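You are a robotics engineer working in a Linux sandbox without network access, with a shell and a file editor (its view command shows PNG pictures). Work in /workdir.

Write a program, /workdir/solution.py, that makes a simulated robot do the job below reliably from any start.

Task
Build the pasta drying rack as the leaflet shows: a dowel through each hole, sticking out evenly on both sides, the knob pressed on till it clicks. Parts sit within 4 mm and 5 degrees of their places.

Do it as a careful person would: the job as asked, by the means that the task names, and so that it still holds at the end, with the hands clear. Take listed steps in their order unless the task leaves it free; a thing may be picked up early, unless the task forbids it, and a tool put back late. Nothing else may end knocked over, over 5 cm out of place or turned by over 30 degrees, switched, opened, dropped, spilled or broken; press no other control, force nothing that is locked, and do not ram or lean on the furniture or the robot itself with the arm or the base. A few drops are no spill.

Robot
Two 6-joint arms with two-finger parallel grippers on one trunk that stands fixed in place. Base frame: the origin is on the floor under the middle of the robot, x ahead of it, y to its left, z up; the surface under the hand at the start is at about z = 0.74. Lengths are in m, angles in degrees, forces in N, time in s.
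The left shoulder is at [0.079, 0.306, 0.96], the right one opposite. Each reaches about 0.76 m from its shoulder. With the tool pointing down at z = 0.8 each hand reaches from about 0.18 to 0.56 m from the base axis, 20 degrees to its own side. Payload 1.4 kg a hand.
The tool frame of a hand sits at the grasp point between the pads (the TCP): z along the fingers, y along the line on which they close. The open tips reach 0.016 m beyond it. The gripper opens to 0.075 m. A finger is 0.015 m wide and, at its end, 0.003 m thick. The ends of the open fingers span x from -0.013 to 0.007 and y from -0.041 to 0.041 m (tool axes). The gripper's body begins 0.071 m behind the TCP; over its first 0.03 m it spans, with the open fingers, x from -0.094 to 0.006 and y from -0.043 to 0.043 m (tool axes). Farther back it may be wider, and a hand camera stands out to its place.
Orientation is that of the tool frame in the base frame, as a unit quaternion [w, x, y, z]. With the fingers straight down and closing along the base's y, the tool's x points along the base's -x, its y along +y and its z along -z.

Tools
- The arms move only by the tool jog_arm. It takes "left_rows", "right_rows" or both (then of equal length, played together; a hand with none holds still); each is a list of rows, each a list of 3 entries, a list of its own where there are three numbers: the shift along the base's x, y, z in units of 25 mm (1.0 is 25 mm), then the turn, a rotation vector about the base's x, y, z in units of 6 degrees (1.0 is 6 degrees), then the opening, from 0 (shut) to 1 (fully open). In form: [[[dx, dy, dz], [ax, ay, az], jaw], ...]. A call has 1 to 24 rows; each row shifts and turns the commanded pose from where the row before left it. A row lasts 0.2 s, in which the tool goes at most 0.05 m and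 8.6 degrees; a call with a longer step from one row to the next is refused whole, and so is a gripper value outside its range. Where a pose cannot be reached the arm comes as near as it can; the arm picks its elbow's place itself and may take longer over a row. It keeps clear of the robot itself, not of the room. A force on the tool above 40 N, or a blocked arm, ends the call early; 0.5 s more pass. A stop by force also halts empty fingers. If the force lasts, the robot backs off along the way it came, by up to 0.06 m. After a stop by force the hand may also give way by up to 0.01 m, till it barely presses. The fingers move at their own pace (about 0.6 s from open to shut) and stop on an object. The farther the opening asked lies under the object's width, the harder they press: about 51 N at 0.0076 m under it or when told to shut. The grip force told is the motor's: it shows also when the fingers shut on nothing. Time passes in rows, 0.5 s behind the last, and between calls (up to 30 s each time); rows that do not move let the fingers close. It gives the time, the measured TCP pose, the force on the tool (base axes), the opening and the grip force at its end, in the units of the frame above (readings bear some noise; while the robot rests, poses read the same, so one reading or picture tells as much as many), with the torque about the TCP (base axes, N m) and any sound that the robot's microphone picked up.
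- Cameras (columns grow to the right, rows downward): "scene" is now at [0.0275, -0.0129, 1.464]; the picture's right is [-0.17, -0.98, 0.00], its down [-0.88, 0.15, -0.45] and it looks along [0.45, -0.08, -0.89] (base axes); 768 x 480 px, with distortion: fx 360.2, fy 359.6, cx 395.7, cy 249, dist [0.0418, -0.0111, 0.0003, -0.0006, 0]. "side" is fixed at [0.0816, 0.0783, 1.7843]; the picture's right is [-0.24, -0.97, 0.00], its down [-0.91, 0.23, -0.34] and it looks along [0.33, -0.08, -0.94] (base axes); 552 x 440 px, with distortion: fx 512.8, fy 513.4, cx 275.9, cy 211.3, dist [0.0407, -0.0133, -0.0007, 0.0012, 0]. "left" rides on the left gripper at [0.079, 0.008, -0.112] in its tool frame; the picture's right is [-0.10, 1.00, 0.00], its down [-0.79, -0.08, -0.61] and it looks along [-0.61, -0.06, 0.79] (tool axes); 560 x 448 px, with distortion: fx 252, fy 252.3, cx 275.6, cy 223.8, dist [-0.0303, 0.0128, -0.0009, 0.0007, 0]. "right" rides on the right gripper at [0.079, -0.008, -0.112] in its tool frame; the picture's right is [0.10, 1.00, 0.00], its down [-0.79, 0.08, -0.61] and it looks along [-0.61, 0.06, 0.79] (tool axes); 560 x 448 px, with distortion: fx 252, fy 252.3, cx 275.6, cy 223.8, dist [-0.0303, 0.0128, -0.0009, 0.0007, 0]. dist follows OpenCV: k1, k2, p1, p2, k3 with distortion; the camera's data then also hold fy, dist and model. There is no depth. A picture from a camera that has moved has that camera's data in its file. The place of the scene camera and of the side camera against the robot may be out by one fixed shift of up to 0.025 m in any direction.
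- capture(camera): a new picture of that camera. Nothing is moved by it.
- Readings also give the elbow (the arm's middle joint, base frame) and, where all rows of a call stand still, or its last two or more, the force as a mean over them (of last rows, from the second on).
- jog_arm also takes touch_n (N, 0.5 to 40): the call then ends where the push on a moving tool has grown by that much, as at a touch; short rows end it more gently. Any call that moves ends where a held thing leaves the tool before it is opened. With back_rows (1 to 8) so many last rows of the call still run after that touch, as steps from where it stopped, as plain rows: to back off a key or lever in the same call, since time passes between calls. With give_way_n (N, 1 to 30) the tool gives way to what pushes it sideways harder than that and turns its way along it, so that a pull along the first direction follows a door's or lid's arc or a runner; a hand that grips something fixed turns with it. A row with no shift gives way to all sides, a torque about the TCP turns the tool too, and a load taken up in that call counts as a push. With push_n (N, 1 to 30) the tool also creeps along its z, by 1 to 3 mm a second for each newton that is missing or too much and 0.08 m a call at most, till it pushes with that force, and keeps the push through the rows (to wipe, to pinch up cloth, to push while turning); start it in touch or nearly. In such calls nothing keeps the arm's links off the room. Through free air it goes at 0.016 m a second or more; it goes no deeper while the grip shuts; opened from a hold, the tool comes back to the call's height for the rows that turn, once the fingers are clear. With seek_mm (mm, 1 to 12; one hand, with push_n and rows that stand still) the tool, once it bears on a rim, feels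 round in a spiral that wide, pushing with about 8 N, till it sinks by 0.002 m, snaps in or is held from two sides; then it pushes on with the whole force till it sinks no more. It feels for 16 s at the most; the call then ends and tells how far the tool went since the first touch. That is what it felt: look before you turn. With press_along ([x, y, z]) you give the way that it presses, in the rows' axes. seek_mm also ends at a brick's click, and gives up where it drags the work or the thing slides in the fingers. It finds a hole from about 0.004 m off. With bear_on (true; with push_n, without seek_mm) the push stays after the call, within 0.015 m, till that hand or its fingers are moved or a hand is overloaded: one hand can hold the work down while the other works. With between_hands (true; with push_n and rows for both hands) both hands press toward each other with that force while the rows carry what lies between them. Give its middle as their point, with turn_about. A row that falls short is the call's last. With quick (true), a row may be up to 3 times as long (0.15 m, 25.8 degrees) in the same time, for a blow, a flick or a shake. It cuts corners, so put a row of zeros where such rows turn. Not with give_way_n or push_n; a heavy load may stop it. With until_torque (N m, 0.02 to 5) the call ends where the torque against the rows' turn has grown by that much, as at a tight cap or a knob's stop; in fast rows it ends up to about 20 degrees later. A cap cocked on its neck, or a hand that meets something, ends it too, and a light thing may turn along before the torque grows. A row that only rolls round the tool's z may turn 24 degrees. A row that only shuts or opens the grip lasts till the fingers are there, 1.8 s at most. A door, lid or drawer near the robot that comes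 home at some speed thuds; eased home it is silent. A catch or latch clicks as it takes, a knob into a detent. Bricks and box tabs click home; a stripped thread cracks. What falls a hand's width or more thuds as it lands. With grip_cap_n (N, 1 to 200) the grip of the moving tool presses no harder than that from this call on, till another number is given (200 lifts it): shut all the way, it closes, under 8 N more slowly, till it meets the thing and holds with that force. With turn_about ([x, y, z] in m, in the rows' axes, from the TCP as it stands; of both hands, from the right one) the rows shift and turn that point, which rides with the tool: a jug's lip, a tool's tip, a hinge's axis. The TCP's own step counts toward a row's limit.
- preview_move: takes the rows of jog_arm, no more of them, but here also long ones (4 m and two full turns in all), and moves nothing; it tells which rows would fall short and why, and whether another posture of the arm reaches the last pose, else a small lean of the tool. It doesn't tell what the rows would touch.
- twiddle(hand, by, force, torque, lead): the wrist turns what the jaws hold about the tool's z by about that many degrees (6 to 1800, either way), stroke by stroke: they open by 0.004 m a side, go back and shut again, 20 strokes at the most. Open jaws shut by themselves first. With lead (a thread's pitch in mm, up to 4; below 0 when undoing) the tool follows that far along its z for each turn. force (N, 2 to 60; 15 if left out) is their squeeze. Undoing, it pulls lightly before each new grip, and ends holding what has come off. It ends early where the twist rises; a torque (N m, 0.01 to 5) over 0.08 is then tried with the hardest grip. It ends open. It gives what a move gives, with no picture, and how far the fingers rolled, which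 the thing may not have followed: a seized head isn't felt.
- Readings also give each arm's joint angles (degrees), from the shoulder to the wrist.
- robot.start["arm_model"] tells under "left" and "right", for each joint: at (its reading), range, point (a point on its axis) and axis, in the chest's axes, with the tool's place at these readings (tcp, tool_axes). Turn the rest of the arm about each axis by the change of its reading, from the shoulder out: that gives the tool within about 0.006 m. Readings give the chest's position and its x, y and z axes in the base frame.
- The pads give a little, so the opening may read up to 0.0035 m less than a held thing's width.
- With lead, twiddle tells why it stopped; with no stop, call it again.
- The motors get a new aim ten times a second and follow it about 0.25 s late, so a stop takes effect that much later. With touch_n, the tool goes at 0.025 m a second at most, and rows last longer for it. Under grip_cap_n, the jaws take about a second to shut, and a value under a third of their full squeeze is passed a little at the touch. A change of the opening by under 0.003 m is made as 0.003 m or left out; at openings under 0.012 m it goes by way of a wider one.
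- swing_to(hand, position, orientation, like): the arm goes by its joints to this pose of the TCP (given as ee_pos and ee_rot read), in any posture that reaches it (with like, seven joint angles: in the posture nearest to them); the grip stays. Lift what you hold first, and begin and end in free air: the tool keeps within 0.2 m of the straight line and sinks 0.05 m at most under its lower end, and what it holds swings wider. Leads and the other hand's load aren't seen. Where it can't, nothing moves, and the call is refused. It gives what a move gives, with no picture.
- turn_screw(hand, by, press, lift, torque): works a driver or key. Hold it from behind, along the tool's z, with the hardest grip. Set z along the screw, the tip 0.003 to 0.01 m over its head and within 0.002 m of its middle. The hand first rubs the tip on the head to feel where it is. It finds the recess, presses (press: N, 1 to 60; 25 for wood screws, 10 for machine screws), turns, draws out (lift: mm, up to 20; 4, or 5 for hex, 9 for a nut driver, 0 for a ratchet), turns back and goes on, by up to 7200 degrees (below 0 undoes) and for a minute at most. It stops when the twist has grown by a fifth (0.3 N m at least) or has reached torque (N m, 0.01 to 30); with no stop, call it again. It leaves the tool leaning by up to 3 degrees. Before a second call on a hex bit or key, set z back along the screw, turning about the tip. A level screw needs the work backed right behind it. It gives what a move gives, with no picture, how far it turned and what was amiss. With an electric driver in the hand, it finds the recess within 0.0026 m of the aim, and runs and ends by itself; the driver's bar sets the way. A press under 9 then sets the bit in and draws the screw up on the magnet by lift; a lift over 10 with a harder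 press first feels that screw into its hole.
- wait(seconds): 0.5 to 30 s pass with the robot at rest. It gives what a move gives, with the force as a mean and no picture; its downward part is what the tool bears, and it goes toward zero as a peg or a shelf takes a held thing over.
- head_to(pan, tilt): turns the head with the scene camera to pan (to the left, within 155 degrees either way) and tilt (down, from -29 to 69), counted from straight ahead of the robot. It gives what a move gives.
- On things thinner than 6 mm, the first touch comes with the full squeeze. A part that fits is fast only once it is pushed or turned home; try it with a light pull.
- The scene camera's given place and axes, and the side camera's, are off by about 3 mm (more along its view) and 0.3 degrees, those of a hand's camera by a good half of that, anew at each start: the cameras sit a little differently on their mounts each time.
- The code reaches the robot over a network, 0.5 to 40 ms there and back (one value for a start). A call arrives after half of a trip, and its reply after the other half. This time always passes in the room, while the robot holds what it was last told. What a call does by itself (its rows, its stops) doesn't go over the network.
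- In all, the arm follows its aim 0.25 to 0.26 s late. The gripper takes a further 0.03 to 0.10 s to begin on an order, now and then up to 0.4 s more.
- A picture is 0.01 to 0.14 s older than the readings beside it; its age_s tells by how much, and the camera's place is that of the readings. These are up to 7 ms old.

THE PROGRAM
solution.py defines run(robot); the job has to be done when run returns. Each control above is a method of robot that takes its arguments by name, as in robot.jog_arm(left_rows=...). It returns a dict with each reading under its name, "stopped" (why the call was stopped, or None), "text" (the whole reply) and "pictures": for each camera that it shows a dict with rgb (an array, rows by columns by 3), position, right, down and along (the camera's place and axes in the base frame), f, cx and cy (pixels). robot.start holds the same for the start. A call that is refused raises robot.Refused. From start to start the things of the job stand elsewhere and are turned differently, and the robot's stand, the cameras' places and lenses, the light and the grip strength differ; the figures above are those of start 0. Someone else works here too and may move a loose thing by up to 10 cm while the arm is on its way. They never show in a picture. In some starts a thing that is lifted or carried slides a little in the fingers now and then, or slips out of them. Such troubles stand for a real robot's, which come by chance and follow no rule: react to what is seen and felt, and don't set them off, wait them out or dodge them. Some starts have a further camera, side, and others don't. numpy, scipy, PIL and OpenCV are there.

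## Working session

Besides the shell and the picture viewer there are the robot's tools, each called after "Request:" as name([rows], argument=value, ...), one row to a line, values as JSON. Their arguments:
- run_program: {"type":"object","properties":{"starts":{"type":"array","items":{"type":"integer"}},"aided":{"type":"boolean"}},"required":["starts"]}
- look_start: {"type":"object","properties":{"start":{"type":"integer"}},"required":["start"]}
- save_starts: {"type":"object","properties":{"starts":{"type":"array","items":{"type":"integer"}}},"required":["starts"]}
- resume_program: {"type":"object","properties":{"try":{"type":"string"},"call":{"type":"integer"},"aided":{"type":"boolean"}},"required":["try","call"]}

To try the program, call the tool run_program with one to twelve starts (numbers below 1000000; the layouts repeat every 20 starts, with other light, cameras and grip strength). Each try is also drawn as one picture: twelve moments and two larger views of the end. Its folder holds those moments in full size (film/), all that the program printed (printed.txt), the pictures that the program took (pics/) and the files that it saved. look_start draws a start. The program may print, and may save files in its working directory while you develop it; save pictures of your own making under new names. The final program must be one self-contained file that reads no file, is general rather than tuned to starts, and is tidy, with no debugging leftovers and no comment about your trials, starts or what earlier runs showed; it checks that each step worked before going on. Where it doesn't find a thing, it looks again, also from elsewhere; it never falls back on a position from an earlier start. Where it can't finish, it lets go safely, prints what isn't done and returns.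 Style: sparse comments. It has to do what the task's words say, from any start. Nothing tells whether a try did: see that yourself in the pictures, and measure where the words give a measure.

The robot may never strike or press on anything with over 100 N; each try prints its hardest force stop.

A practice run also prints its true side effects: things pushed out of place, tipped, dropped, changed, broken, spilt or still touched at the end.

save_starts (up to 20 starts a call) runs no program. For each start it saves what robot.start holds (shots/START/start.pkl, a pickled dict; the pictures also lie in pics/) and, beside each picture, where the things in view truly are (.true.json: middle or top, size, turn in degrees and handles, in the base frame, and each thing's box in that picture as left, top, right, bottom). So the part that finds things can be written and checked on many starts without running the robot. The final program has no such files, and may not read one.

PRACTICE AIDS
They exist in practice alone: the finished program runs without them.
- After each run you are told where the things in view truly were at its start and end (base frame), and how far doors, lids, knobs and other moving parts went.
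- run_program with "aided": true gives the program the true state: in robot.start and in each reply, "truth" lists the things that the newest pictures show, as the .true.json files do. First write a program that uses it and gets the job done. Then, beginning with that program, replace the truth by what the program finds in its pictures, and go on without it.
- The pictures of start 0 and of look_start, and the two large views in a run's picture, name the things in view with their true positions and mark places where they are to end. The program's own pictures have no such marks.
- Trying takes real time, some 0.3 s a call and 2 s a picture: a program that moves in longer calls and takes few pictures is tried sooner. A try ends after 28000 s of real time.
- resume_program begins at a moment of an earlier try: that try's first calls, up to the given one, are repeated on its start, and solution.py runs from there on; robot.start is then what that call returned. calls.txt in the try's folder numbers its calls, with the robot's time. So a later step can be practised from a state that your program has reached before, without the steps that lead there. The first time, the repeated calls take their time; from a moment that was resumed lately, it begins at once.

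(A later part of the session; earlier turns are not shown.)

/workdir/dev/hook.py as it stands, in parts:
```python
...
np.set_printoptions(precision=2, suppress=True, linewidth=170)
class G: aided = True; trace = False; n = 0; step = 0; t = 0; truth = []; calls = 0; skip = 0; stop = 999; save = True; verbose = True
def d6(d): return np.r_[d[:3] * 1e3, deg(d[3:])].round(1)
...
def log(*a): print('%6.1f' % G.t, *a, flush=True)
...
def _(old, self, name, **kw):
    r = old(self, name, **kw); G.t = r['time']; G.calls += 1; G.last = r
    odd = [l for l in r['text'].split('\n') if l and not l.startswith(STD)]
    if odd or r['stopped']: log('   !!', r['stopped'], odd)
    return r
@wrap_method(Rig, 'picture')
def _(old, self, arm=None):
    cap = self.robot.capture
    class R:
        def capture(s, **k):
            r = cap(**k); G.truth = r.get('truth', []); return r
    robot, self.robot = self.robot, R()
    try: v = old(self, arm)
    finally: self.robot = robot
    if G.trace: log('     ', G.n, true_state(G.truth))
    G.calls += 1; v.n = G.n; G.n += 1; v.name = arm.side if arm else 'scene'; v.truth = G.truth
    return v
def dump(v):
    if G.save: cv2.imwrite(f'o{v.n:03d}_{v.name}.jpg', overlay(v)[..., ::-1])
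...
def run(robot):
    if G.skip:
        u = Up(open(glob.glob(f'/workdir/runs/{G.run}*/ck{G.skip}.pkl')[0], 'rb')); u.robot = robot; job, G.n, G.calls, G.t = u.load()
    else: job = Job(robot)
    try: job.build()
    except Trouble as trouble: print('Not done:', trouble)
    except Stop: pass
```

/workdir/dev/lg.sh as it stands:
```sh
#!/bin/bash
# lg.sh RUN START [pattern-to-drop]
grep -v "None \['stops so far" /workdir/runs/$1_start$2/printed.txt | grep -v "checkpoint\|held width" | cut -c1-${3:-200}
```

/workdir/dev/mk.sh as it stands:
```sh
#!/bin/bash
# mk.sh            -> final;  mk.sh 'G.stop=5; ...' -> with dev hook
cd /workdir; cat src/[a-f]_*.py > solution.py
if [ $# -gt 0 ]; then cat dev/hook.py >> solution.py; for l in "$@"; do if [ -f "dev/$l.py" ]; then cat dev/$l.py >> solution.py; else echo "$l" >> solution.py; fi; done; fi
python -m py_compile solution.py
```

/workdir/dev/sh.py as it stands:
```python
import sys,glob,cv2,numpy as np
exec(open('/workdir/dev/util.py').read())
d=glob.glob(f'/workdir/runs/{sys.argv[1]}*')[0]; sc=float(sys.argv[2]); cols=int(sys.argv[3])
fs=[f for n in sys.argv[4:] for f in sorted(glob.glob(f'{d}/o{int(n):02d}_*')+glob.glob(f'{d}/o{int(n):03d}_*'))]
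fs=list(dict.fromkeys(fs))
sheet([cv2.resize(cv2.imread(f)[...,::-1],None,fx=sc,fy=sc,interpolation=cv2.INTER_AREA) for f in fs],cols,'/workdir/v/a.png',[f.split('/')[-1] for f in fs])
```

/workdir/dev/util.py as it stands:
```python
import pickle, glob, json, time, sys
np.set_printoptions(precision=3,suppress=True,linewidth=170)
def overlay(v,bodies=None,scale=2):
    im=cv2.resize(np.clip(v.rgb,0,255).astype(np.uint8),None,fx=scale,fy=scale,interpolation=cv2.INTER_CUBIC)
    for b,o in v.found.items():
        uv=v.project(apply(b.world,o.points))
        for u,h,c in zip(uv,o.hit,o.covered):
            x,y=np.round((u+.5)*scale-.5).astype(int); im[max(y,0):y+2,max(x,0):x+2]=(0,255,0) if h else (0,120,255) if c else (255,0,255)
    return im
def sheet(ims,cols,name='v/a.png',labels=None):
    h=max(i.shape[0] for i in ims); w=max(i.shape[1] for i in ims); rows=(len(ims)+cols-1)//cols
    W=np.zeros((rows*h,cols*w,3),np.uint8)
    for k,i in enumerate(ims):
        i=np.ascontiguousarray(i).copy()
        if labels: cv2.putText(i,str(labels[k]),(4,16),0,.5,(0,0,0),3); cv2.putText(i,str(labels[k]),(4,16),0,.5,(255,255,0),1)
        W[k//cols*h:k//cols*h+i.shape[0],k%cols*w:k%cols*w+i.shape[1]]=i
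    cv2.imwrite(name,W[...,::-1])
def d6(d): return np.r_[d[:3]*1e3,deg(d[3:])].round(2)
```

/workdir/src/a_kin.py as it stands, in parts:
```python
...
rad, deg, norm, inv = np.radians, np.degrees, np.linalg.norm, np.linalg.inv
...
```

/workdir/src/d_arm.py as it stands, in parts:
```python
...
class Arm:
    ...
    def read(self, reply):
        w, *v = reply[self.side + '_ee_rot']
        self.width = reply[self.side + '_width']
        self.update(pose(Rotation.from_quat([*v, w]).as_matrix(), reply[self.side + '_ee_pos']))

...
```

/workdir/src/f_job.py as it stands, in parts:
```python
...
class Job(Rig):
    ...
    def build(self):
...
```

View /workdir/v/a.png

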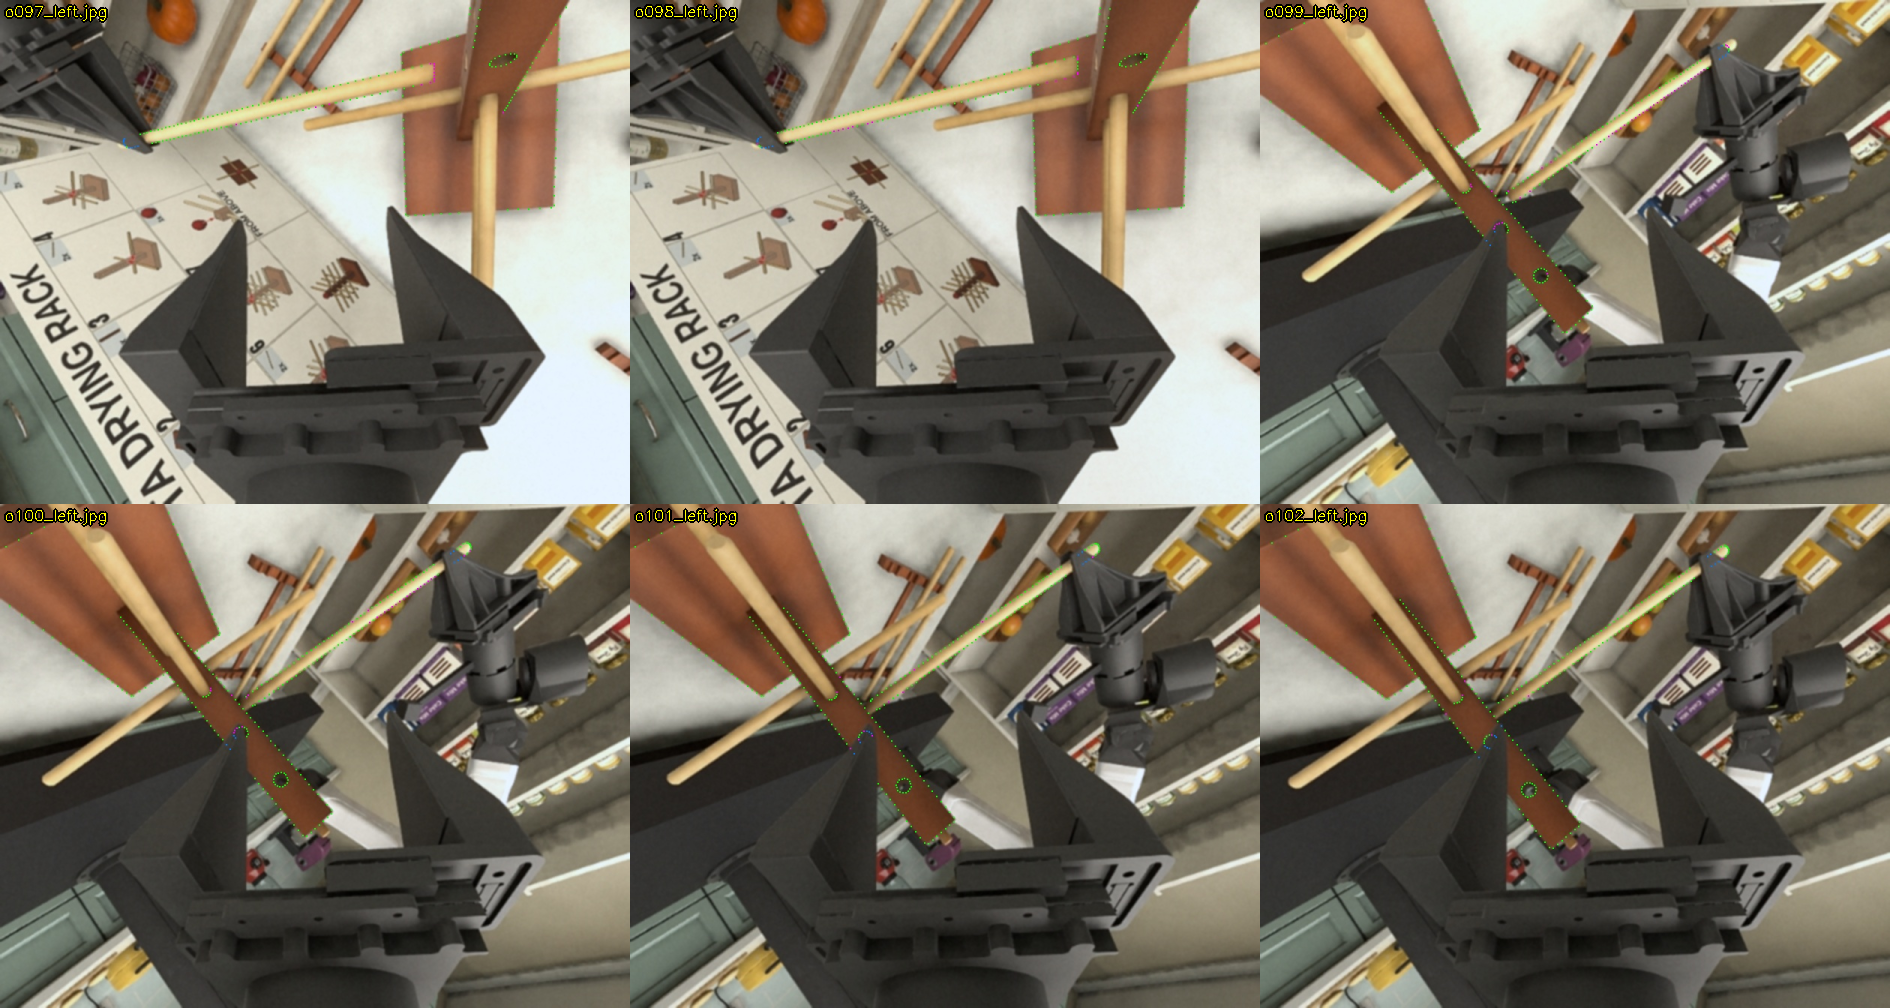

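```bash
cd /workdir; python dev/sh.py 030_start4 0.55 4 122 123 124 125 126 127 128 129 130 131 132 133
```

```text
(no output)
```

View /workdir/v/a.png

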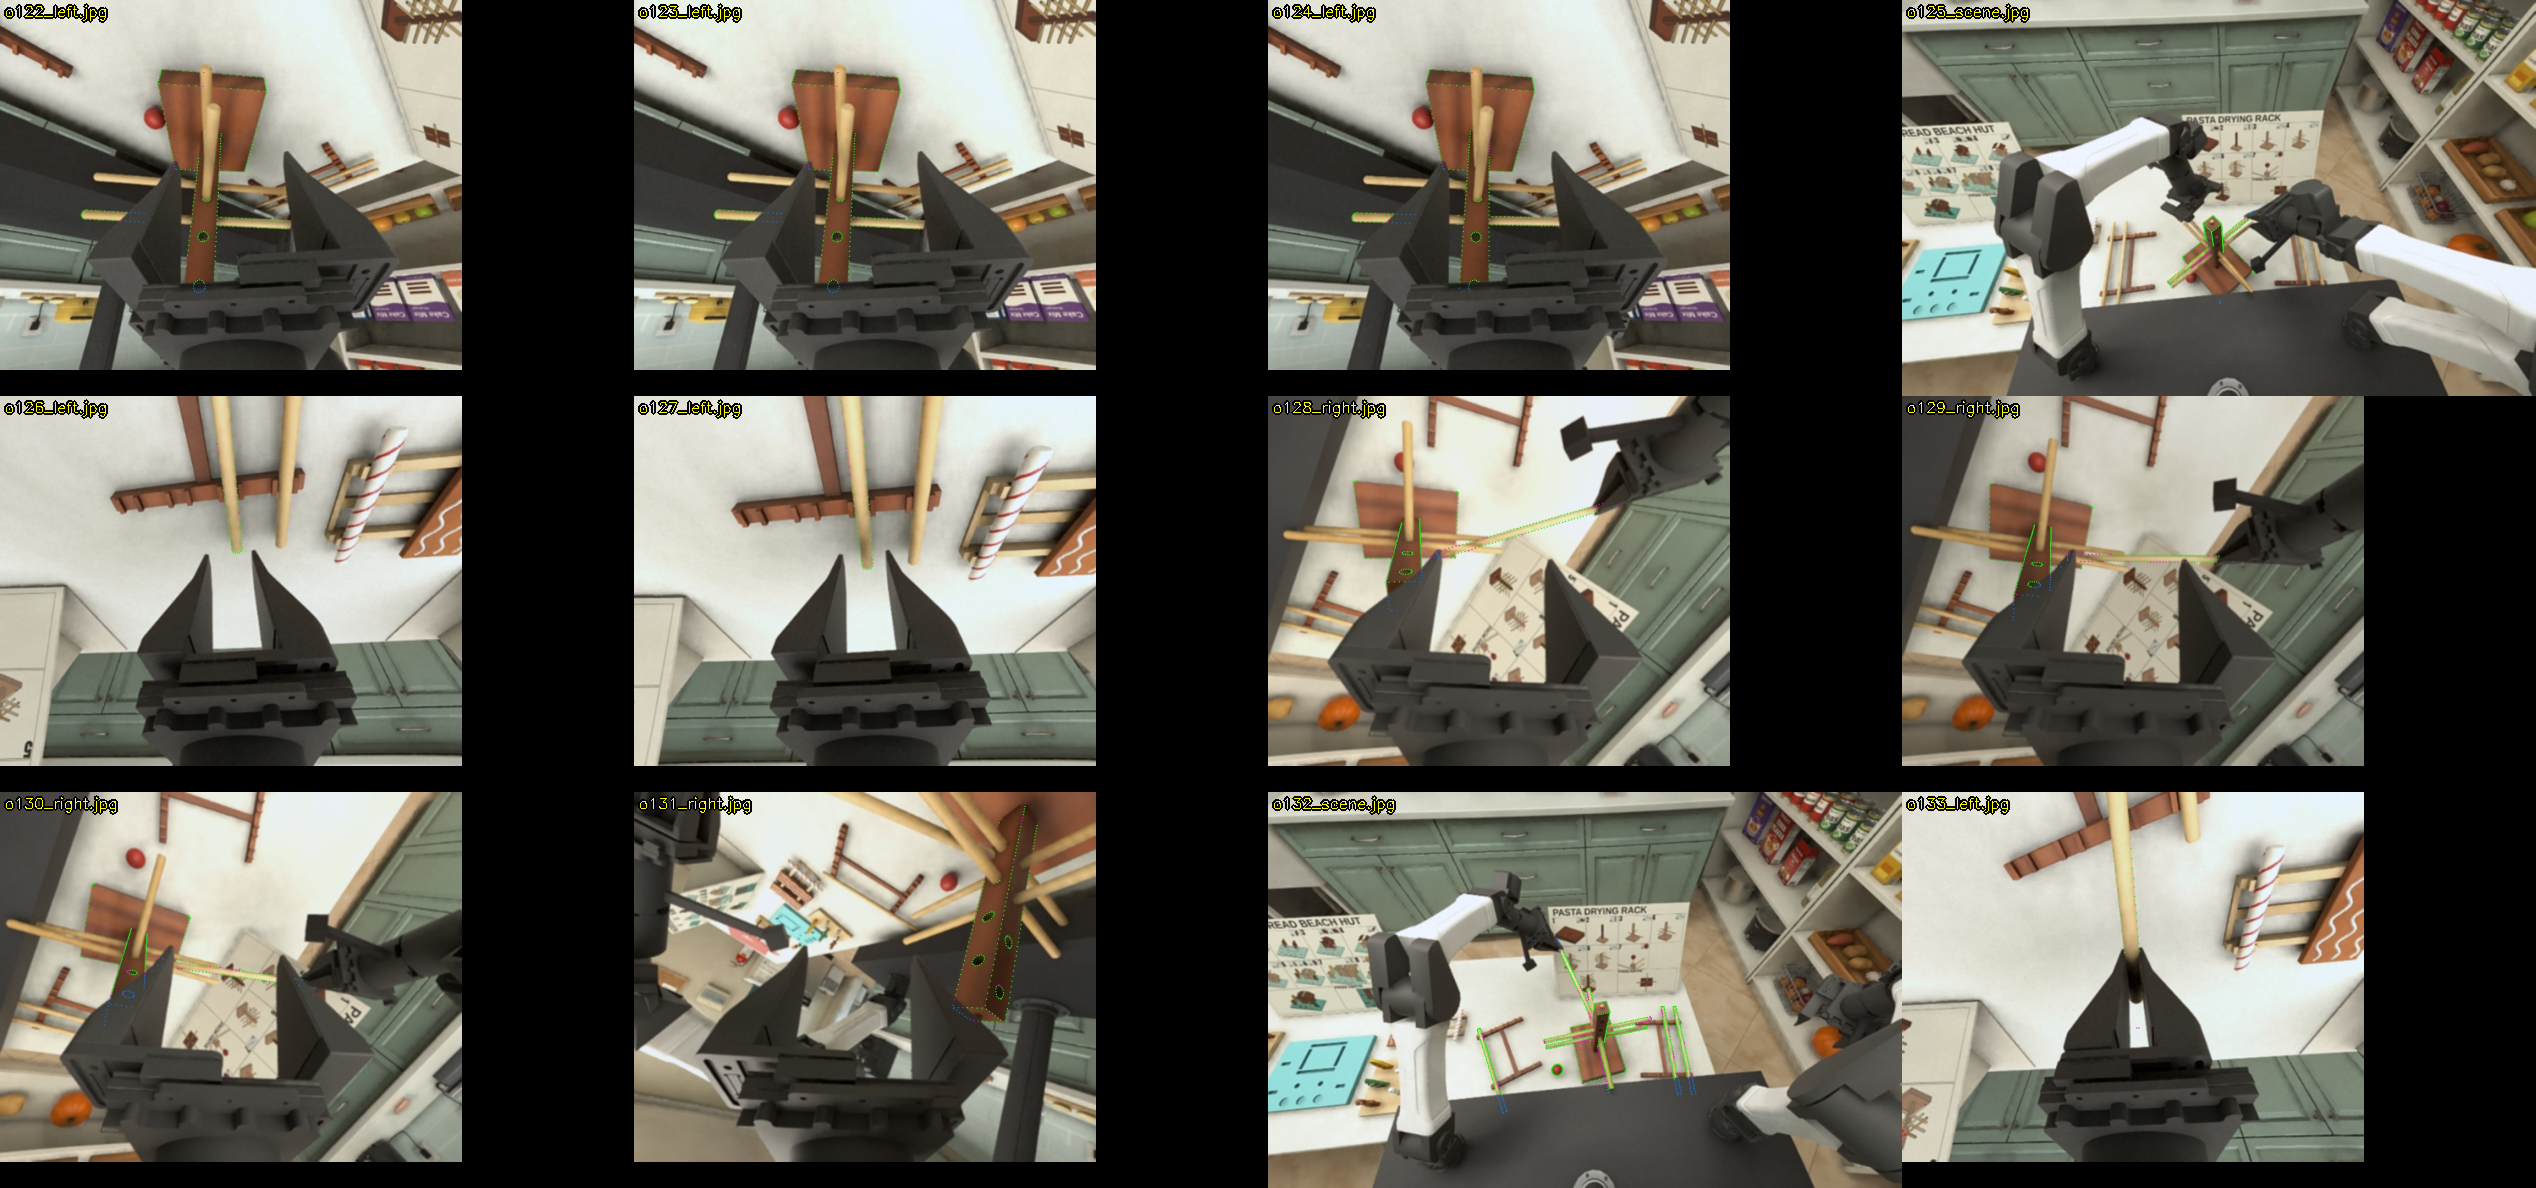

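```bash
cd /workdir; python - <<'E'
s=open('dev/hook.py').read()
s=s.replace("class G: aided = True;","class G: track = False; known = []; aided = True;")
s=s.replace("""    if odd or r['stopped']: log('   !!', r['stopped'], odd)
""","""    if odd or r['stopped']: log('   !!', r['stopped'], odd)
    if G.track and name == 'jog_arm':
        G.calls += 1; c = self.robot.capture(camera='scene'); track(self, c.get('truth', []), ' '.join(f.name for f in traceback.extract_stack() if f.name not in ('_', '<lambda>', 'logged', '<module>'))[-60:])
""")
s=s.replace("    if G.trace: log(","    track(self, G.truth, f'pic {G.n}')\n    if G.trace: log(")
s=s.replace("def dump(v):","""def track(rig, truth, where):
    for o in truth:
        c = np.array(o['centre']) * 1e3
        if c[2] > 775 and o['name'] != 'leaflet' or 'cookie' in o['name']: continue
        same = [k for k in G.known if k[0] == o['name']]
        k = min(same, key=lambda k: norm(k[1] - c)) if same else None
        many = o['name'] in ('long dowel', 'short peppermint stick') or o['name'] == 'dowel rest' and (k is None or norm(k[1] - c) > 250)
        if k is None or many and norm(k[1] - c) > 3:
            G.known.append([o['name'], c, o['yaw']])
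            if G.t > G.t0 + 15 and k is not None: log('   TRUTH new', o['name'], c, o['yaw'], '@', where)
        elif norm(k[1] - c) > 3 or abs((k[2] - o['yaw'] + 90) % 180 - 90) > 2.5 and 'knob' not in o['name']:
            log('   TRUTH moved', o['name'], k[1], k[2], '->', c, o['yaw'], '@', where); k[1:] = c, o['yaw']
def dump(v):""")
s=s.replace("    try: job.build()","    G.t0 = G.t\n    try: job.build()")
open('dev/hook.py','w').write(s)
E
grep -n "checkpoint 12" runs/030_start4/printed.txt; dev/mk.sh 'G.skip=12; G.run="030_start4"; G.stop=13; G.track=True'
```

```text
79: 524.2 checkpoint 12 call 345 cpu 53
```

Request:
resume_program(try="030_start4", call=345, aided=true)

```text
start 4: the program ran to its end; ended at 618 s after 100 calls; force stops 0; side effects: none; picture: runs/031_start4/film.png
truly, at the start (base frame, m): rack foot middle [0.353, -0.007, 0.755], turned -102.0 degrees; rack post middle [0.314, 0.12, 0.754], turned -90.0 degrees; long dowel middle [0.307, 0.329, 0.757], turned 2.0 degrees; long dowel middle [0.308, 0.289, 0.757], turned 2.0 degrees; long dowel middle [0.287, -0.18, 0.757], turned -4.0 degrees; long dowel middle [0.284, -0.22, 0.757], turned -4.0 degrees; long dowel middle [0.309, 0.249, 0.757], turned 2.0 degrees; long dowel middle [0.311, 0.21, 0.757], turned 2.0 degrees; long dowel middle [0.281, -0.26, 0.757], turned -4.0 degrees; long dowel middle [0.278, -0.298, 0.757], turned -4.0 degrees; red knob middle [0.222, -0.118, 0.756], turned 59.0 degrees; dowel rest middle [0.283, -0.239, 0.748], turned -94.0 degrees; dowel rest middle [0.309, 0.27, 0.748], turned -88.0 degrees; leaflet middle [0.583, -0.133, 0.873], turned -92.0 degrees; long peppermint stick middle [0.415, 0.396, 0.758], turned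 -90.0 degrees; gingerbread roof middle [0.415, 0.481, 0.755], turned -90.0 degrees
truly, at the end (base frame, m): rack foot middle [0.272, 0.006, 0.755], turned -143.0 degrees; rack post middle [0.272, 0.006, 0.889], turned -143.0 degrees; long dowel middle [0.306, 0.329, 0.757], turned 3.0 degrees; long dowel middle [0.271, 0.006, 0.928], turned 37.0 degrees; long dowel middle [0.271, 0.006, 0.856], turned -55.0 degrees; long dowel middle [0.272, 0.006, 0.904], turned -53.0 degrees; long dowel middle [0.271, 0.005, 0.88], turned 35.0 degrees; long dowel middle [0.272, 0.006, 0.832], turned 39.0 degrees; long dowel middle [0.281, -0.26, 0.757], turned -4.0 degrees; long dowel middle [0.278, -0.299, 0.757], turned -5.0 degrees; red knob middle [0.239, 0.084, 0.756], turned 44.0 degrees; leaflet middle [0.583, -0.133, 0.873], turned -92.0 degrees; dowel rest middle [0.308, 0.269, 0.748], turned -87.0 degrees; dowel rest middle [0.283, -0.24, 0.748], turned -95.0 degrees; long peppermint stick middle [0.415, 0.396, 0.758], turned -90.0 degrees
15. 567. 755.] -90.0 @ build attempt thread fetch pick grasp settle line shift play
 566.1    TRUTH moved gingerbread roof [415. 567. 755.] -90.0 -> [415. 481. 755.] -90.0 @ pic 132
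 566.1    TRUTH moved gingerbread roof [415. 481. 755.] -90.0 -> [415. 567. 755.] -90.0 @ pic 132
 566.1   see 132l d2 45/53 | moved [ 0.  -0.1 -0.1 -0.   0.1  0. ] 
 567.7    TRUTH moved gingerbread roof [415. 567. 755.] -90.0 -> [415. 481. 755.] -90.0 @ build attempt thread fetch pick grasp settle line shift play
 572.4    TRUTH moved gingerbread roof [415. 481. 755.] -90.0 -> [415. 567. 755.] -90.0 @ code run build attempt thread fetch pick back_off shift play
 572.4  held width 0.0087
 572.4  enter d2 left comfort 24 way [-0.78 -0.63 -0.03]
 575.1    TRUTH moved gingerbread roof [415. 567. 755.] -90.0 -> [415. 481. 755.] -90.0 @ ule_as_main _run_code run build attempt thread enter go play
 580.3   see 133r d2 88/100 p 62/66 f 16/16 | moved [ 1.8 -0.9 -0.3 -0.3  0.2 -0.6] 
 580.3  ends 7.4 doubt 2.7 
 582.0   see 134r d2 87/107 p 62/66 f 16/16 | moved [-0.1 -0.3  0.6 -0.   0.4  0. ] 
 583.3   see 135r d2 82/107 p 63/66 f 16/16 | moved [ 0.2 -0.1  0.  -0.1 -0.  -0.1] 
 590.3   see 136r d2 73/101 p 107/114 f 42/42 | moved [-0.2 -0.   0.5  0.3 -0.4  0.1] 
 590.3  ends -9.1 doubt 0.5 
 592.0   see 137r d2 82/104 p 106/114 f 42/42 | moved [ 0.4  0.2 -0.2  0.1 -0.1  0. ] 
 593.7   see 138r d2 88/109 p 105/112 f 42/42 | moved [ 0.4  0.5  0.2 -0.   0.1 -0. ] 
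 600.5   see 139r d2 87/104 p 103/109 f 42/42 | moved [-0.8  0.2 -0.4 -0.  -0.   0.1] 
 600.5  entered [105.3  87.    3.9   0.1  -0.2   0.1]
 603.4   see 140r d2 84/94 p 103/109 f 42/42 | moved [ 0.  -0.1 -0.1  0.  -0.1  0.1] 
 605.5   see 141r d2 58/85 p 105/118 f 42/42 | moved [-0.1 -0.2 -0.3  0.  -0.   0. ] 
 607.7   see 142r d2 71/82 p 99/109 f 42/42 | moved [-0.4  1.3 -0.6  0.1 -0.1 -0.1] 
 609.9   see 143r d2 74/85 p 106/112 f 42/42 | moved [-0.4  0.4 -0.4  0.1 -0.1 -0.1] 
 612.0   see 144r d2 75/87 p 103/118 f 42/42 | moved [-0.3  0.4 -0.1  0.   0.  -0.1] 
 613.8   see 145r d2 78/86 p 103/115 f 42/42 | moved [-0.3  0.2 -0.4  0.  -0.  -0. ] 
 613.8  slide 137(1.8/-0.0) 112(1.5/-0.0) 89(1.5/0.7) 62(1.6/0.0) 38(1.7/0.0) 14(1.8/0.5) -> 1.1 foot [-0.3 -0.4  0. ]
 616.9   see 146r 147s d2 154/175 p 163/179 f 62/62 | moved [ 1.3  1.  -0.2 -1.1  1.4  0.1] 
 616.9  ends 0.0 doubt 0.3 offset 0.8
 616.9    TRUE post [272.   6. 889.] 0:0.0 1:-0.6 2:-1.4 3:0.0 4:-0.8 | est -0.6 -0.4 -0.3 0.6 -0.8
 616.9 checkpoint 13 call 445 cpu 12
```

```bash
cd /workdir; sed -i "s/if c\[2\] > 775 and o\['name'\] != 'leaflet' or 'cookie' in o\['name'\]: continue/if c[2] > 775 and o['name'] != 'leaflet' or not any(w in o['name'] for w in ('rack foot', 'rack post', 'dowel', 'knob', 'leaflet')) or c[1] > 550: continue/" dev/hook.py; head -20 runs/031_start4/printed.txt | grep -v gingerb | cut -c1-150; sed -n 346,362p runs/030_start4/calls.txt | cut -c1-150;  dev/mk.sh 'G.skip=12; G.run="030_start4"; G.stop=13; G.verbose=False'
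```

```text
 524.2 STEP 13 thread 4
 524.2  pick d2 left grasp 14 comfort 24 [311.67 296.99 756.15]
 533.8   see 126l d2 42/50 | moved [-4.5 -1.  -0.  -0.   0.   1.1] 
 535.3   see 127l d2 49/53 | moved [-0.3  0.  -0.  -0.   0.   0. ] 
 543.4    !! stopped in row 4 (left hand): the held thing left the tool; the commanded pose is now the measured one ['stopped in row 4 (left hand): th
 543.4    TRUTH new long dowel [348. 292. 757.] 3.0 @ code run build attempt thread fetch pick back_off shift play
 543.4 TROUBLE the dowel slipped out of the left hand @ ['thread:1589', 'fetch:1372', 'pick:1346', 'back_off:930', 'shift:839', 'play:832', 'feel:1031
 549.1    TRUTH new short peppermint stick [220. 512. 769.] -90.0 @ ule_as_main _run_code run build attempt recover park go play
 549.1   see 128s f 30/30 k 21/21 d1 93/110 d5 94/100 d6 88/102 | moved [ 0.1 -0.  -0.   0.   0.   0.1] 
 549.1   find 128 missing []
 549.1  pick d2 left grasp 14 comfort 24 [350.56 300.29 758.47]
 558.5   see 129l d2 112/126 | moved [-3.  -0.5 -0.9 -0.3 -1.1 -0.3] 
 562.1   see 130l d2 51/63 | moved [ 1.6  0.1 -1.1  0.2  1.3  0.5] 
 564.6   see 131l d2 43/51 | moved [-2.5 -0.4 -0.3 -0.   0.1  0.1] 
346 529.0 s jog_arm
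347 533.8 s jog_arm
348 533.8 s capture
349 535.2 s jog_arm
350 535.2 s capture
351 536.8 s jog_arm
352 538.1 s jog_arm
353 539.2 s jog_arm
354 540.6 s jog_arm
355 543.8 s jog_arm
356 549.1 s jog_arm
357 549.1 s capture
358 552.1 s jog_arm
359 552.1 s capture
360 554.5 s jog_arm
361 554.5 s capture
362 560.1 s jog_arm
```

Request:
resume_program(try="030_start4", call=358, aided=true)

```text
start 4: the program ran to its end; ended at 635 s after 54 calls; force stops 0; side effects: none; picture: runs/032_start4/film.png
truly, at the start (base frame, m): rack foot middle [0.353, -0.007, 0.755], turned -102.0 degrees; rack post middle [0.314, 0.12, 0.754], turned -90.0 degrees; long dowel middle [0.307, 0.329, 0.757], turned 2.0 degrees; long dowel middle [0.308, 0.289, 0.757], turned 2.0 degrees; long dowel middle [0.287, -0.18, 0.757], turned -4.0 degrees; long dowel middle [0.284, -0.22, 0.757], turned -4.0 degrees; long dowel middle [0.309, 0.249, 0.757], turned 2.0 degrees; long dowel middle [0.311, 0.21, 0.757], turned 2.0 degrees; long dowel middle [0.281, -0.26, 0.757], turned -4.0 degrees; long dowel middle [0.278, -0.298, 0.757], turned -4.0 degrees; red knob middle [0.222, -0.118, 0.756], turned 59.0 degrees; dowel rest middle [0.283, -0.239, 0.748], turned -94.0 degrees; dowel rest middle [0.309, 0.27, 0.748], turned -88.0 degrees; leaflet middle [0.583, -0.133, 0.873], turned -92.0 degrees; long peppermint stick middle [0.415, 0.396, 0.758], turned -90.0 degrees; gingerbread roof middle [0.415, 0.481, 0.755], turned -90.0 degrees
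truly, at the end (base frame, m): rack foot middle [0.271, 0.004, 0.755], turned -143.0 degrees; rack post middle [0.271, 0.004, 0.889], turned -143.0 degrees; long dowel middle [0.271, 0.004, 0.927], turned 36.0 degrees; long dowel middle [0.423, 0.038, 0.766], turned 34.0 degrees; long dowel middle [0.271, 0.004, 0.855], turned -55.0 degrees; long dowel middle [0.271, 0.005, 0.903], turned -53.0 degrees; long dowel middle [0.271, 0.004, 0.879], turned 38.0 degrees; long dowel middle [0.273, 0.006, 0.831], turned 39.0 degrees; long dowel middle [0.281, -0.26, 0.757], turned -4.0 degrees; long dowel middle [0.278, -0.299, 0.757], turned -5.0 degrees; red knob middle [0.239, 0.084, 0.756], turned 44.0 degrees; dowel rest middle [0.309, 0.269, 0.748], turned -87.0 degrees; leaflet middle [0.583, -0.133, 0.873], turned -92.0 degrees; dowel rest middle [0.283, -0.24, 0.748], turned -95.0 degrees; long peppermint stick middle [0.415, 0.396, 0.758], turned -90.0 degrees; gingerbread roof middle [0.415, 0.481, 0.755], turned -90.0 degrees
 524.2 STEP 13 thread 4
 524.2  pick d2 left grasp 14 comfort 24 [311.67 296.99 756.15]
 553.3    !! None ['right hand out of reach, approached as far as the arm can: row 3 (row 3: joint 4 at its end (1 is at the shoulder); short by 0.03 m and 4.0 degrees)']
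 553.3 TROUBLE the right arm was stopped: out of reach @ ['thread:1589', 'fetch:1372', 'pick:1344', 'grasp:1316', 'park:921', 'go:917', 'play:834']
 559.2    !! None ['left hand out of reach, approached as far as the arm can: row 17 (row 17: joint 6 at its end (1 is at the shoulder); short by 0.011 m and 5.0 degrees)', 'heard: thud']
 568.8    TRUTH new long dowel [424.  39. 766.] 34.0 @ pic 126
 568.8    TRUTH new long dowel [ 281. -260.  757.] -4.0 @ pic 126
 568.8    TRUTH new long dowel [ 278. -299.  757.] -5.0 @ pic 126
 568.8   see 126s f 28/30 k 21/21 d1 101/110 d5 88/100 d6 88/102 | moved [ 0.  -0.  -0.   0.   0.   0.1] ASTRAY d2
 568.8   find 126 missing []
 568.8  pick d1 left grasp 13 comfort 24 [306.87 333.45 757.69]
 585.0  held width 0.0089
 585.0  enter d1 left comfort 24 way [-0.78 -0.63 -0.03]
 593.6  ends -19.6 doubt 2.9 
 595.7   see 130r d1 88/102 f 28/38 | moved [ 0.4  0.5 -0.4  0.4 -0.5  0.1] ASTRAY p
 597.1   see 131r d1 93/104 f 22/32 | moved [-0.   0.2 -1.2  0.3 -0.3 -0. ] ASTRAY p
 604.3    TRUTH new dowel rest [ 283. -240.  748.] -95.0 @ pic 132
 604.3  ends 20.0 doubt 3.0 
 606.2   see 133r d1 92/108 f 14/14 | moved [ 0.3  0.2 -0.4  0.1 -0.2  0. ] ASTRAY p
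 607.7   see 134r d1 92/102 f 13/13 | moved [-0.2 -0.1  0.4 -0.   0.   0. ] ASTRAY p
 617.5  entered [107.2  83.    5.1   0.3  -0.5  -0.6]
 631.0  slide 135(1.7/0.1) 112(1.6/0.1) 87(1.4/0.1) 62(1.6/0.1) 37(1.5/0.1) 12(1.6/0.1) -> 0.1 foot [-0.2 -0.7  0.1]
 634.1  ends -0.2 doubt 0.3 offset 0.3
 634.1    TRUE post [271.   4. 889.] 0:2.8 1:0.0 2:0.0 3:-0.8 4:0.0 | est -0.6 -0.4 -0.3 0.7 0.3
 634.1 checkpoint 13 call 399 cpu 12
```

```bash
cd /workdir; for s in 1 2 3; do echo "== $s"; dev/lg.sh 030 $s 170 | grep -v "STEP\| slide \|entered\| enter " | grep -v "TRUE\|ends -\?0\.\|ends -\?1\." | head -48; done
```

```text
== 1
  10.2   find 0 missing []
  88.1  pick k right grasp 6 comfort 13 [ 257.12 -138.16  756.58]
 106.9  put k [ 380.99 -218.01  756.  ]
 115.6  put off [ 0.8  1.3  0.  -0.  -0.  -0. ]
 115.6  pick f right grasp 2 comfort 20 [ 413.61 -102.17  740.6 ]
 128.2  put f [ 350.99 -103.01  740.  ]
 137.9  put off [ 1.3 -0.1  0.4  0.   0.  -0.4]
 137.9  pick p left grasp 24 comfort 20 [209.47  41.04 754.56]
 166.4   see 23r f 80/84 | moved [-0. -0.  0.  0. -0.  0.] ASTRAY p
 168.4   see 24r f 80/82 | moved [-0. -0.  0.  0. -0.  0.] ASTRAY p
 175.8    !! stopped in row 5 (left hand): the arm was blocked; the commanded pose is now the measured one ['stops so far: 1', 'stopped in row 5 (left hand): the arm was 
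 175.8 TROUBLE the left arm was stopped: stopped in row 5 (left hand): the arm was blocked; the commanded pose is now the measured one @ ['set_post:1517', 'enter:1428', '
 183.9   see 26s f 52/56 k 52/52 d0 44/58 d1 108/120 d3 46/58 d4 114/120 d5 102/120 d6 106/120 d7 50/62 | moved [ 0.3  0.4  0.  -0.  -0.  -0.2] ASTRAY d2
 183.9   find 26 missing ['d2']
 194.4   find 27 missing ['d2']
 207.4   find 28 missing ['d2']
 219.6   find 29 missing ['d2']
 236.9   see 31r f 75/95 | moved [ 0. -0.  0.  0. -0. -0.] ASTRAY p
 238.5   see 32r f 54/56 | moved [-0.  0.  0.  0.  0.  0.] ASTRAY p
 246.6   see 34r f 51/52 | moved [-0. -0. -0. -0.  0. -0.] ASTRAY p
 248.3   see 35r f 45/47 | moved [ 0. -0. -0. -0. -0. -0.] ASTRAY p
 251.1   see 36r f 39/42 | moved [ 0. -0. -0. -0. -0. -0.] ASTRAY p
 253.8   see 37r f 44/51 | moved [ 0.  0. -0.  0. -0. -0.] ASTRAY p
 256.6   see 38r f 52/62 | moved [ 0.  0. -0.  0. -0. -0.] ASTRAY p
 256.6   see 38r f 51/62 | moved [ 0.  0. -0.  0. -0.  0.] ASTRAY p
 256.6 TROUBLE the post is not where it was @ ['set_post:1517', 'enter:1432', 'confirm:1297']
 262.6   find 39 missing []
 275.0   see 40r f 60/68 | moved [ 0.  0. -0. -0.  0.  0.] ASTRAY p
 295.1    !! stopped in row 1 (left hand): the force on the tool passed its limit at 40 N (the readings are from after the stop); the commanded pose is now the measured o
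 295.1 TROUBLE the left arm was stopped: stopped in row 1 (left hand): the force on the tool passed its limit at 40 N (the readings are from after the stop); the commande
 310.4   find 47 missing []
 310.4  pick d0 left grasp 13 comfort 24 [344.14 119.16 756.71]
 333.4   see 50r d0 80/104 f 20/26 | moved [-0.2  2.2 -0.2  0.2 -0.2 -0.2] ASTRAY p
 333.4   see 50r d0 82/104 f 20/26 | moved [-0.  -0.  -0.5  0.2 -0.2  0. ] ASTRAY p
 333.4 TROUBLE the post is not where it was @ ['thread:1590', 'enter:1423', 'confirm:1297']
 340.7   find 51 missing []
 347.3   see 52r d0 63/74 f 40/42 | moved [-0.7  0.7  0.1  0.3 -0.3 -0.1] ASTRAY p
 385.8  pick d1 right grasp 13 comfort 23 [ 354.41 -257.11  756.18]
 454.3  pick d7 left grasp 13 comfort 24 [346.74 163.32 757.  ]
 517.1  pick d4 right grasp 14 comfort 24 [ 354.06 -297.73  756.42]
 577.9  pick d3 left grasp 13 comfort 24 [347.57 201.28 756.65]
 598.7 TROUBLE the right camera has no place to look from @ ['thread:1590', 'enter:1422', 'watch:1392']
 601.0   find 125 missing []
 625.5  ends -20.4 doubt 3.2 
 627.5   see 133r d3 42/57 f 19/19 | moved [-0.9  0.5 -0.2  0.2 -0.2 -0. ] ASTRAY p
 628.9   see 134r d3 45/62 | moved [-0.1  0.6 -0.9  0.4 -0.3 -0.1] ASTRAY p f
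 636.0  ends 17.4 doubt 1.3 
 638.9   see 137r d3 89/114 f 64/66 | moved [-0.3  0.2  0.  -0.   0.1 -0. ] ASTRAY p
== 2
  10.0   find 0 missing []
  72.2   see 8r f 80/80 p 204/218 k 48/48 d0 83/87 d1 123/126 d3 80/126 d4 103/108 d5 49/62 d6 94/96 d7 98/117 | moved [ 0.1 -0.2  0.2 -0.   0.   0. ] ASTRAY d2
  80.0  pick k right grasp 5 comfort 13 [ 389.87 -232.29  756.93]
  97.0  put k [310.    16.81 756.  ]
 107.9  put off [0.7 1.8 0.1 0.  0.  0. ]
 107.9  pick f right grasp 6 comfort 20 [ 253.09 -151.81  740.78]
 119.8    !! stopped in row 1 (right hand): the force on the tool passed its limit at 40 N (the readings are from after the stop); the commanded pose is now the measured 
 122.9 TROUBLE the right arm was stopped: stopped in row 1 (right hand): the force on the tool passed its limit at 40 N (the readings are from after the stop); the comman
 128.2   find 17 missing []
 128.2  pick f right grasp 6 comfort 20 [ 253.44 -150.15  740.04]
 143.7    !! stopped in row 1 (right hand): the force on the tool passed its limit at 43 N (the readings are from after the stop); the commanded pose is now the measured 
 147.2 TROUBLE the right arm was stopped: stopped in row 1 (right hand): the force on the tool passed its limit at 43 N (the readings are from after the stop); the comman
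 152.5   find 20 missing []
 152.5  pick f right grasp 6 comfort 20 [ 254.27 -149.15  739.94]
 170.6  put f [ 310.   -183.19  740.  ]
 180.5  put off [-2.  -1.3  0.2 -0.   0.   0.1]
 180.5  pick p left grasp 25 comfort 8 [178.52 -30.19 754.38]
 230.3  pick d0 left grasp 13 comfort 16 [281.46  57.79 756.57]
 297.2  pick d2 right grasp 14 comfort 20 [ 277.32 -332.82  756.66]
 365.2  pick d6 left grasp 12 comfort 18 [282.2   95.68 757.06]
 426.2  pick d3 right grasp 14 comfort 23 [ 274.87 -372.11  756.75]
 459.2  ends 10.0 doubt 4.1 
 464.2  ends -11.9 doubt 1.7 
 492.9  pick d4 left grasp 13 comfort 18 [285.09 138.43 756.33]
 518.4  ends -8.3 doubt 2.4 
 550.5  pick d7 right grasp 14 comfort 24 [ 271.77 -413.15  756.39]
 587.4  ends 9.9 doubt 0.8 
 620.5  pick d1 left grasp 12 comfort 18 [283.84 177.22 756.74]
 645.4  ends 10.1 doubt 3.4 
 664.0  ends 22.6 doubt 2.8 
 669.0  ends -18.3 doubt 3.7 
 699.5  pick d5 right grasp 15 comfort 25 [ 269.17 -452.24  756.77]
 762.5  REGRIP [ 2.84 -2.81 -0.03]
 784.3  REGRIP [ 2.2  -2.22 -0.02]
 803.8  pick k right grasp 4 comfort 15 [307.57  12.91 756.28]
 857.6    !! None ['heard: snap', 'stops so far: 2, the hardest at 43 N']
 873.6   find 217 missing []
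== 3
   9.7   find 0 missing []
  48.3   see 4l f 78/80 p 214/237 k 48/48 d0 102/106 d1 14/20 d2 16/20 d3 22/24 d5 31/32 d6 72/74 d7 92/94 | moved [-0.4 -1.5  0.1  0.  -0.   0. ] ASTRAY d4
  85.5  pick f right grasp 7 comfort 20 [294.71 -55.1  740.51]
 102.0  put f [320.   -69.88 740.  ]
 111.5  put off [0.2 1.2 0.2 0.  0.  0.1]
 111.5  pick p left grasp 24 comfort 15 [205.72  68.52 754.64]
 138.1    !! None ["right hand out of reach, approached as far as the arm can: row 11 (row 11: the arm would meet the robot's body; short by 0.011 m and 3.0 degrees)"]
 165.4  pick d0 left grasp 13 comfort 25 [344.47 158.45 756.77]
 230.1  REGRIP [1.86 1.83 0.01]
 254.2  pick d1 right grasp 13 comfort 23 [ 315.41 -197.18  757.1 ]
 318.9  pick d7 left grasp 13 comfort 25 [341.86 197.03 756.91]
 382.4  pick d3 right grasp 13 comfort 24 [ 329.04 -276.47  756.35]
 446.7  pick d6 left grasp 13 comfort 24 [338.76 238.18 755.77]
 508.5  REGRIP [1.81 1.82 0.  ]
 532.4  ends -21.9 doubt 1.2 offset 21.7
 532.4  REGRIP [15.31 15.44  0.01]
 559.5  ends 21.9 doubt 2.2 offset 21.8
 559.5 TROUBLE dowel 5 is not in the middle @ ['thread:1612']
 572.5   find 136 missing []
 572.5  REGRIP [-15.4  -15.47   0.  ]
 596.0  pick d2 right grasp 12 comfort 12 [ 323.06 -237.83  756.94]
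 623.4  ends -8.0 doubt 2.7 
 662.3  pick d5 left grasp 13 comfort 24 [331.84 276.24 757.06]
 689.3  ends -2.2 doubt 2.2 
 723.7  ends 8.4 doubt 1.4 offset 7.6
 723.7  REGRIP [ 5.4   5.37 -0.01]
 754.4  ends 4.8 doubt 1.4 offset 4.9
 754.4  REGRIP [-3.45 -3.45  0.01]
 782.3  pick d4 right grasp 15 comfort 26 [ 335.12 -316.79  757.7 ]
 813.5  ends 8.3 doubt 1.0 
 846.9  REGRIP [ 2.27 -2.26 -0.01]
 871.6 TROUBLE the knob cannot be brought to its place @ ['press_knob:1617', 'fetch:1373']
 883.9   find 219 missing []
 883.9 TROUBLE the knob cannot be brought to its place @ ['press_knob:1617', 'fetch:1373']
 886.2   find 220 missing []
 886.2 TROUBLE the knob cannot be brought to its place @ ['press_knob:1617', 'fetch:1373']
 888.5   find 221 missing []
 888.5 TROUBLE the knob cannot be brought to its place @ ['press_knob:1617', 'fetch:1373']
 890.9   find 222 missing []
 890.9 TROUBLE the knob cannot be brought to its place @ ['press_knob:1617', 'fetch:1373']
Not done: the knob cannot be brought to its place
```

```bash
cd /workdir; python dev/sh.py 030_start1 0.6 4 21 22 23 24 25 30 31 50; cp v/a.png v/b.png;  python dev/sh.py 030_start2 0.6 4 15 16 18 19; grep TROUBLE runs/030_start2/printed.txt | cut -c 180-400; grep TROUBLE runs/030_start1/printed.txt | cut -c 120-400 | head -3
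```

```text
is now the measured one @ ['place_foot:1500', 'move:1456', 'fetch:1372', 'pick:1344', 'grasp:1327', 'grip:854', 'play:834']
is now the measured one @ ['place_foot:1500', 'move:1456', 'fetch:1372', 'pick:1344', 'grasp:1327', 'grip:854', 'play:834']
he measured one @ ['set_post:1517', 'enter:1428', 'line:842', 'shift:839', 'play:834']

the readings are from after the stop); the commanded pose is now the measured one @ ['set_post:1529', 'release:1378', 'grip:854', 'play:834']
```

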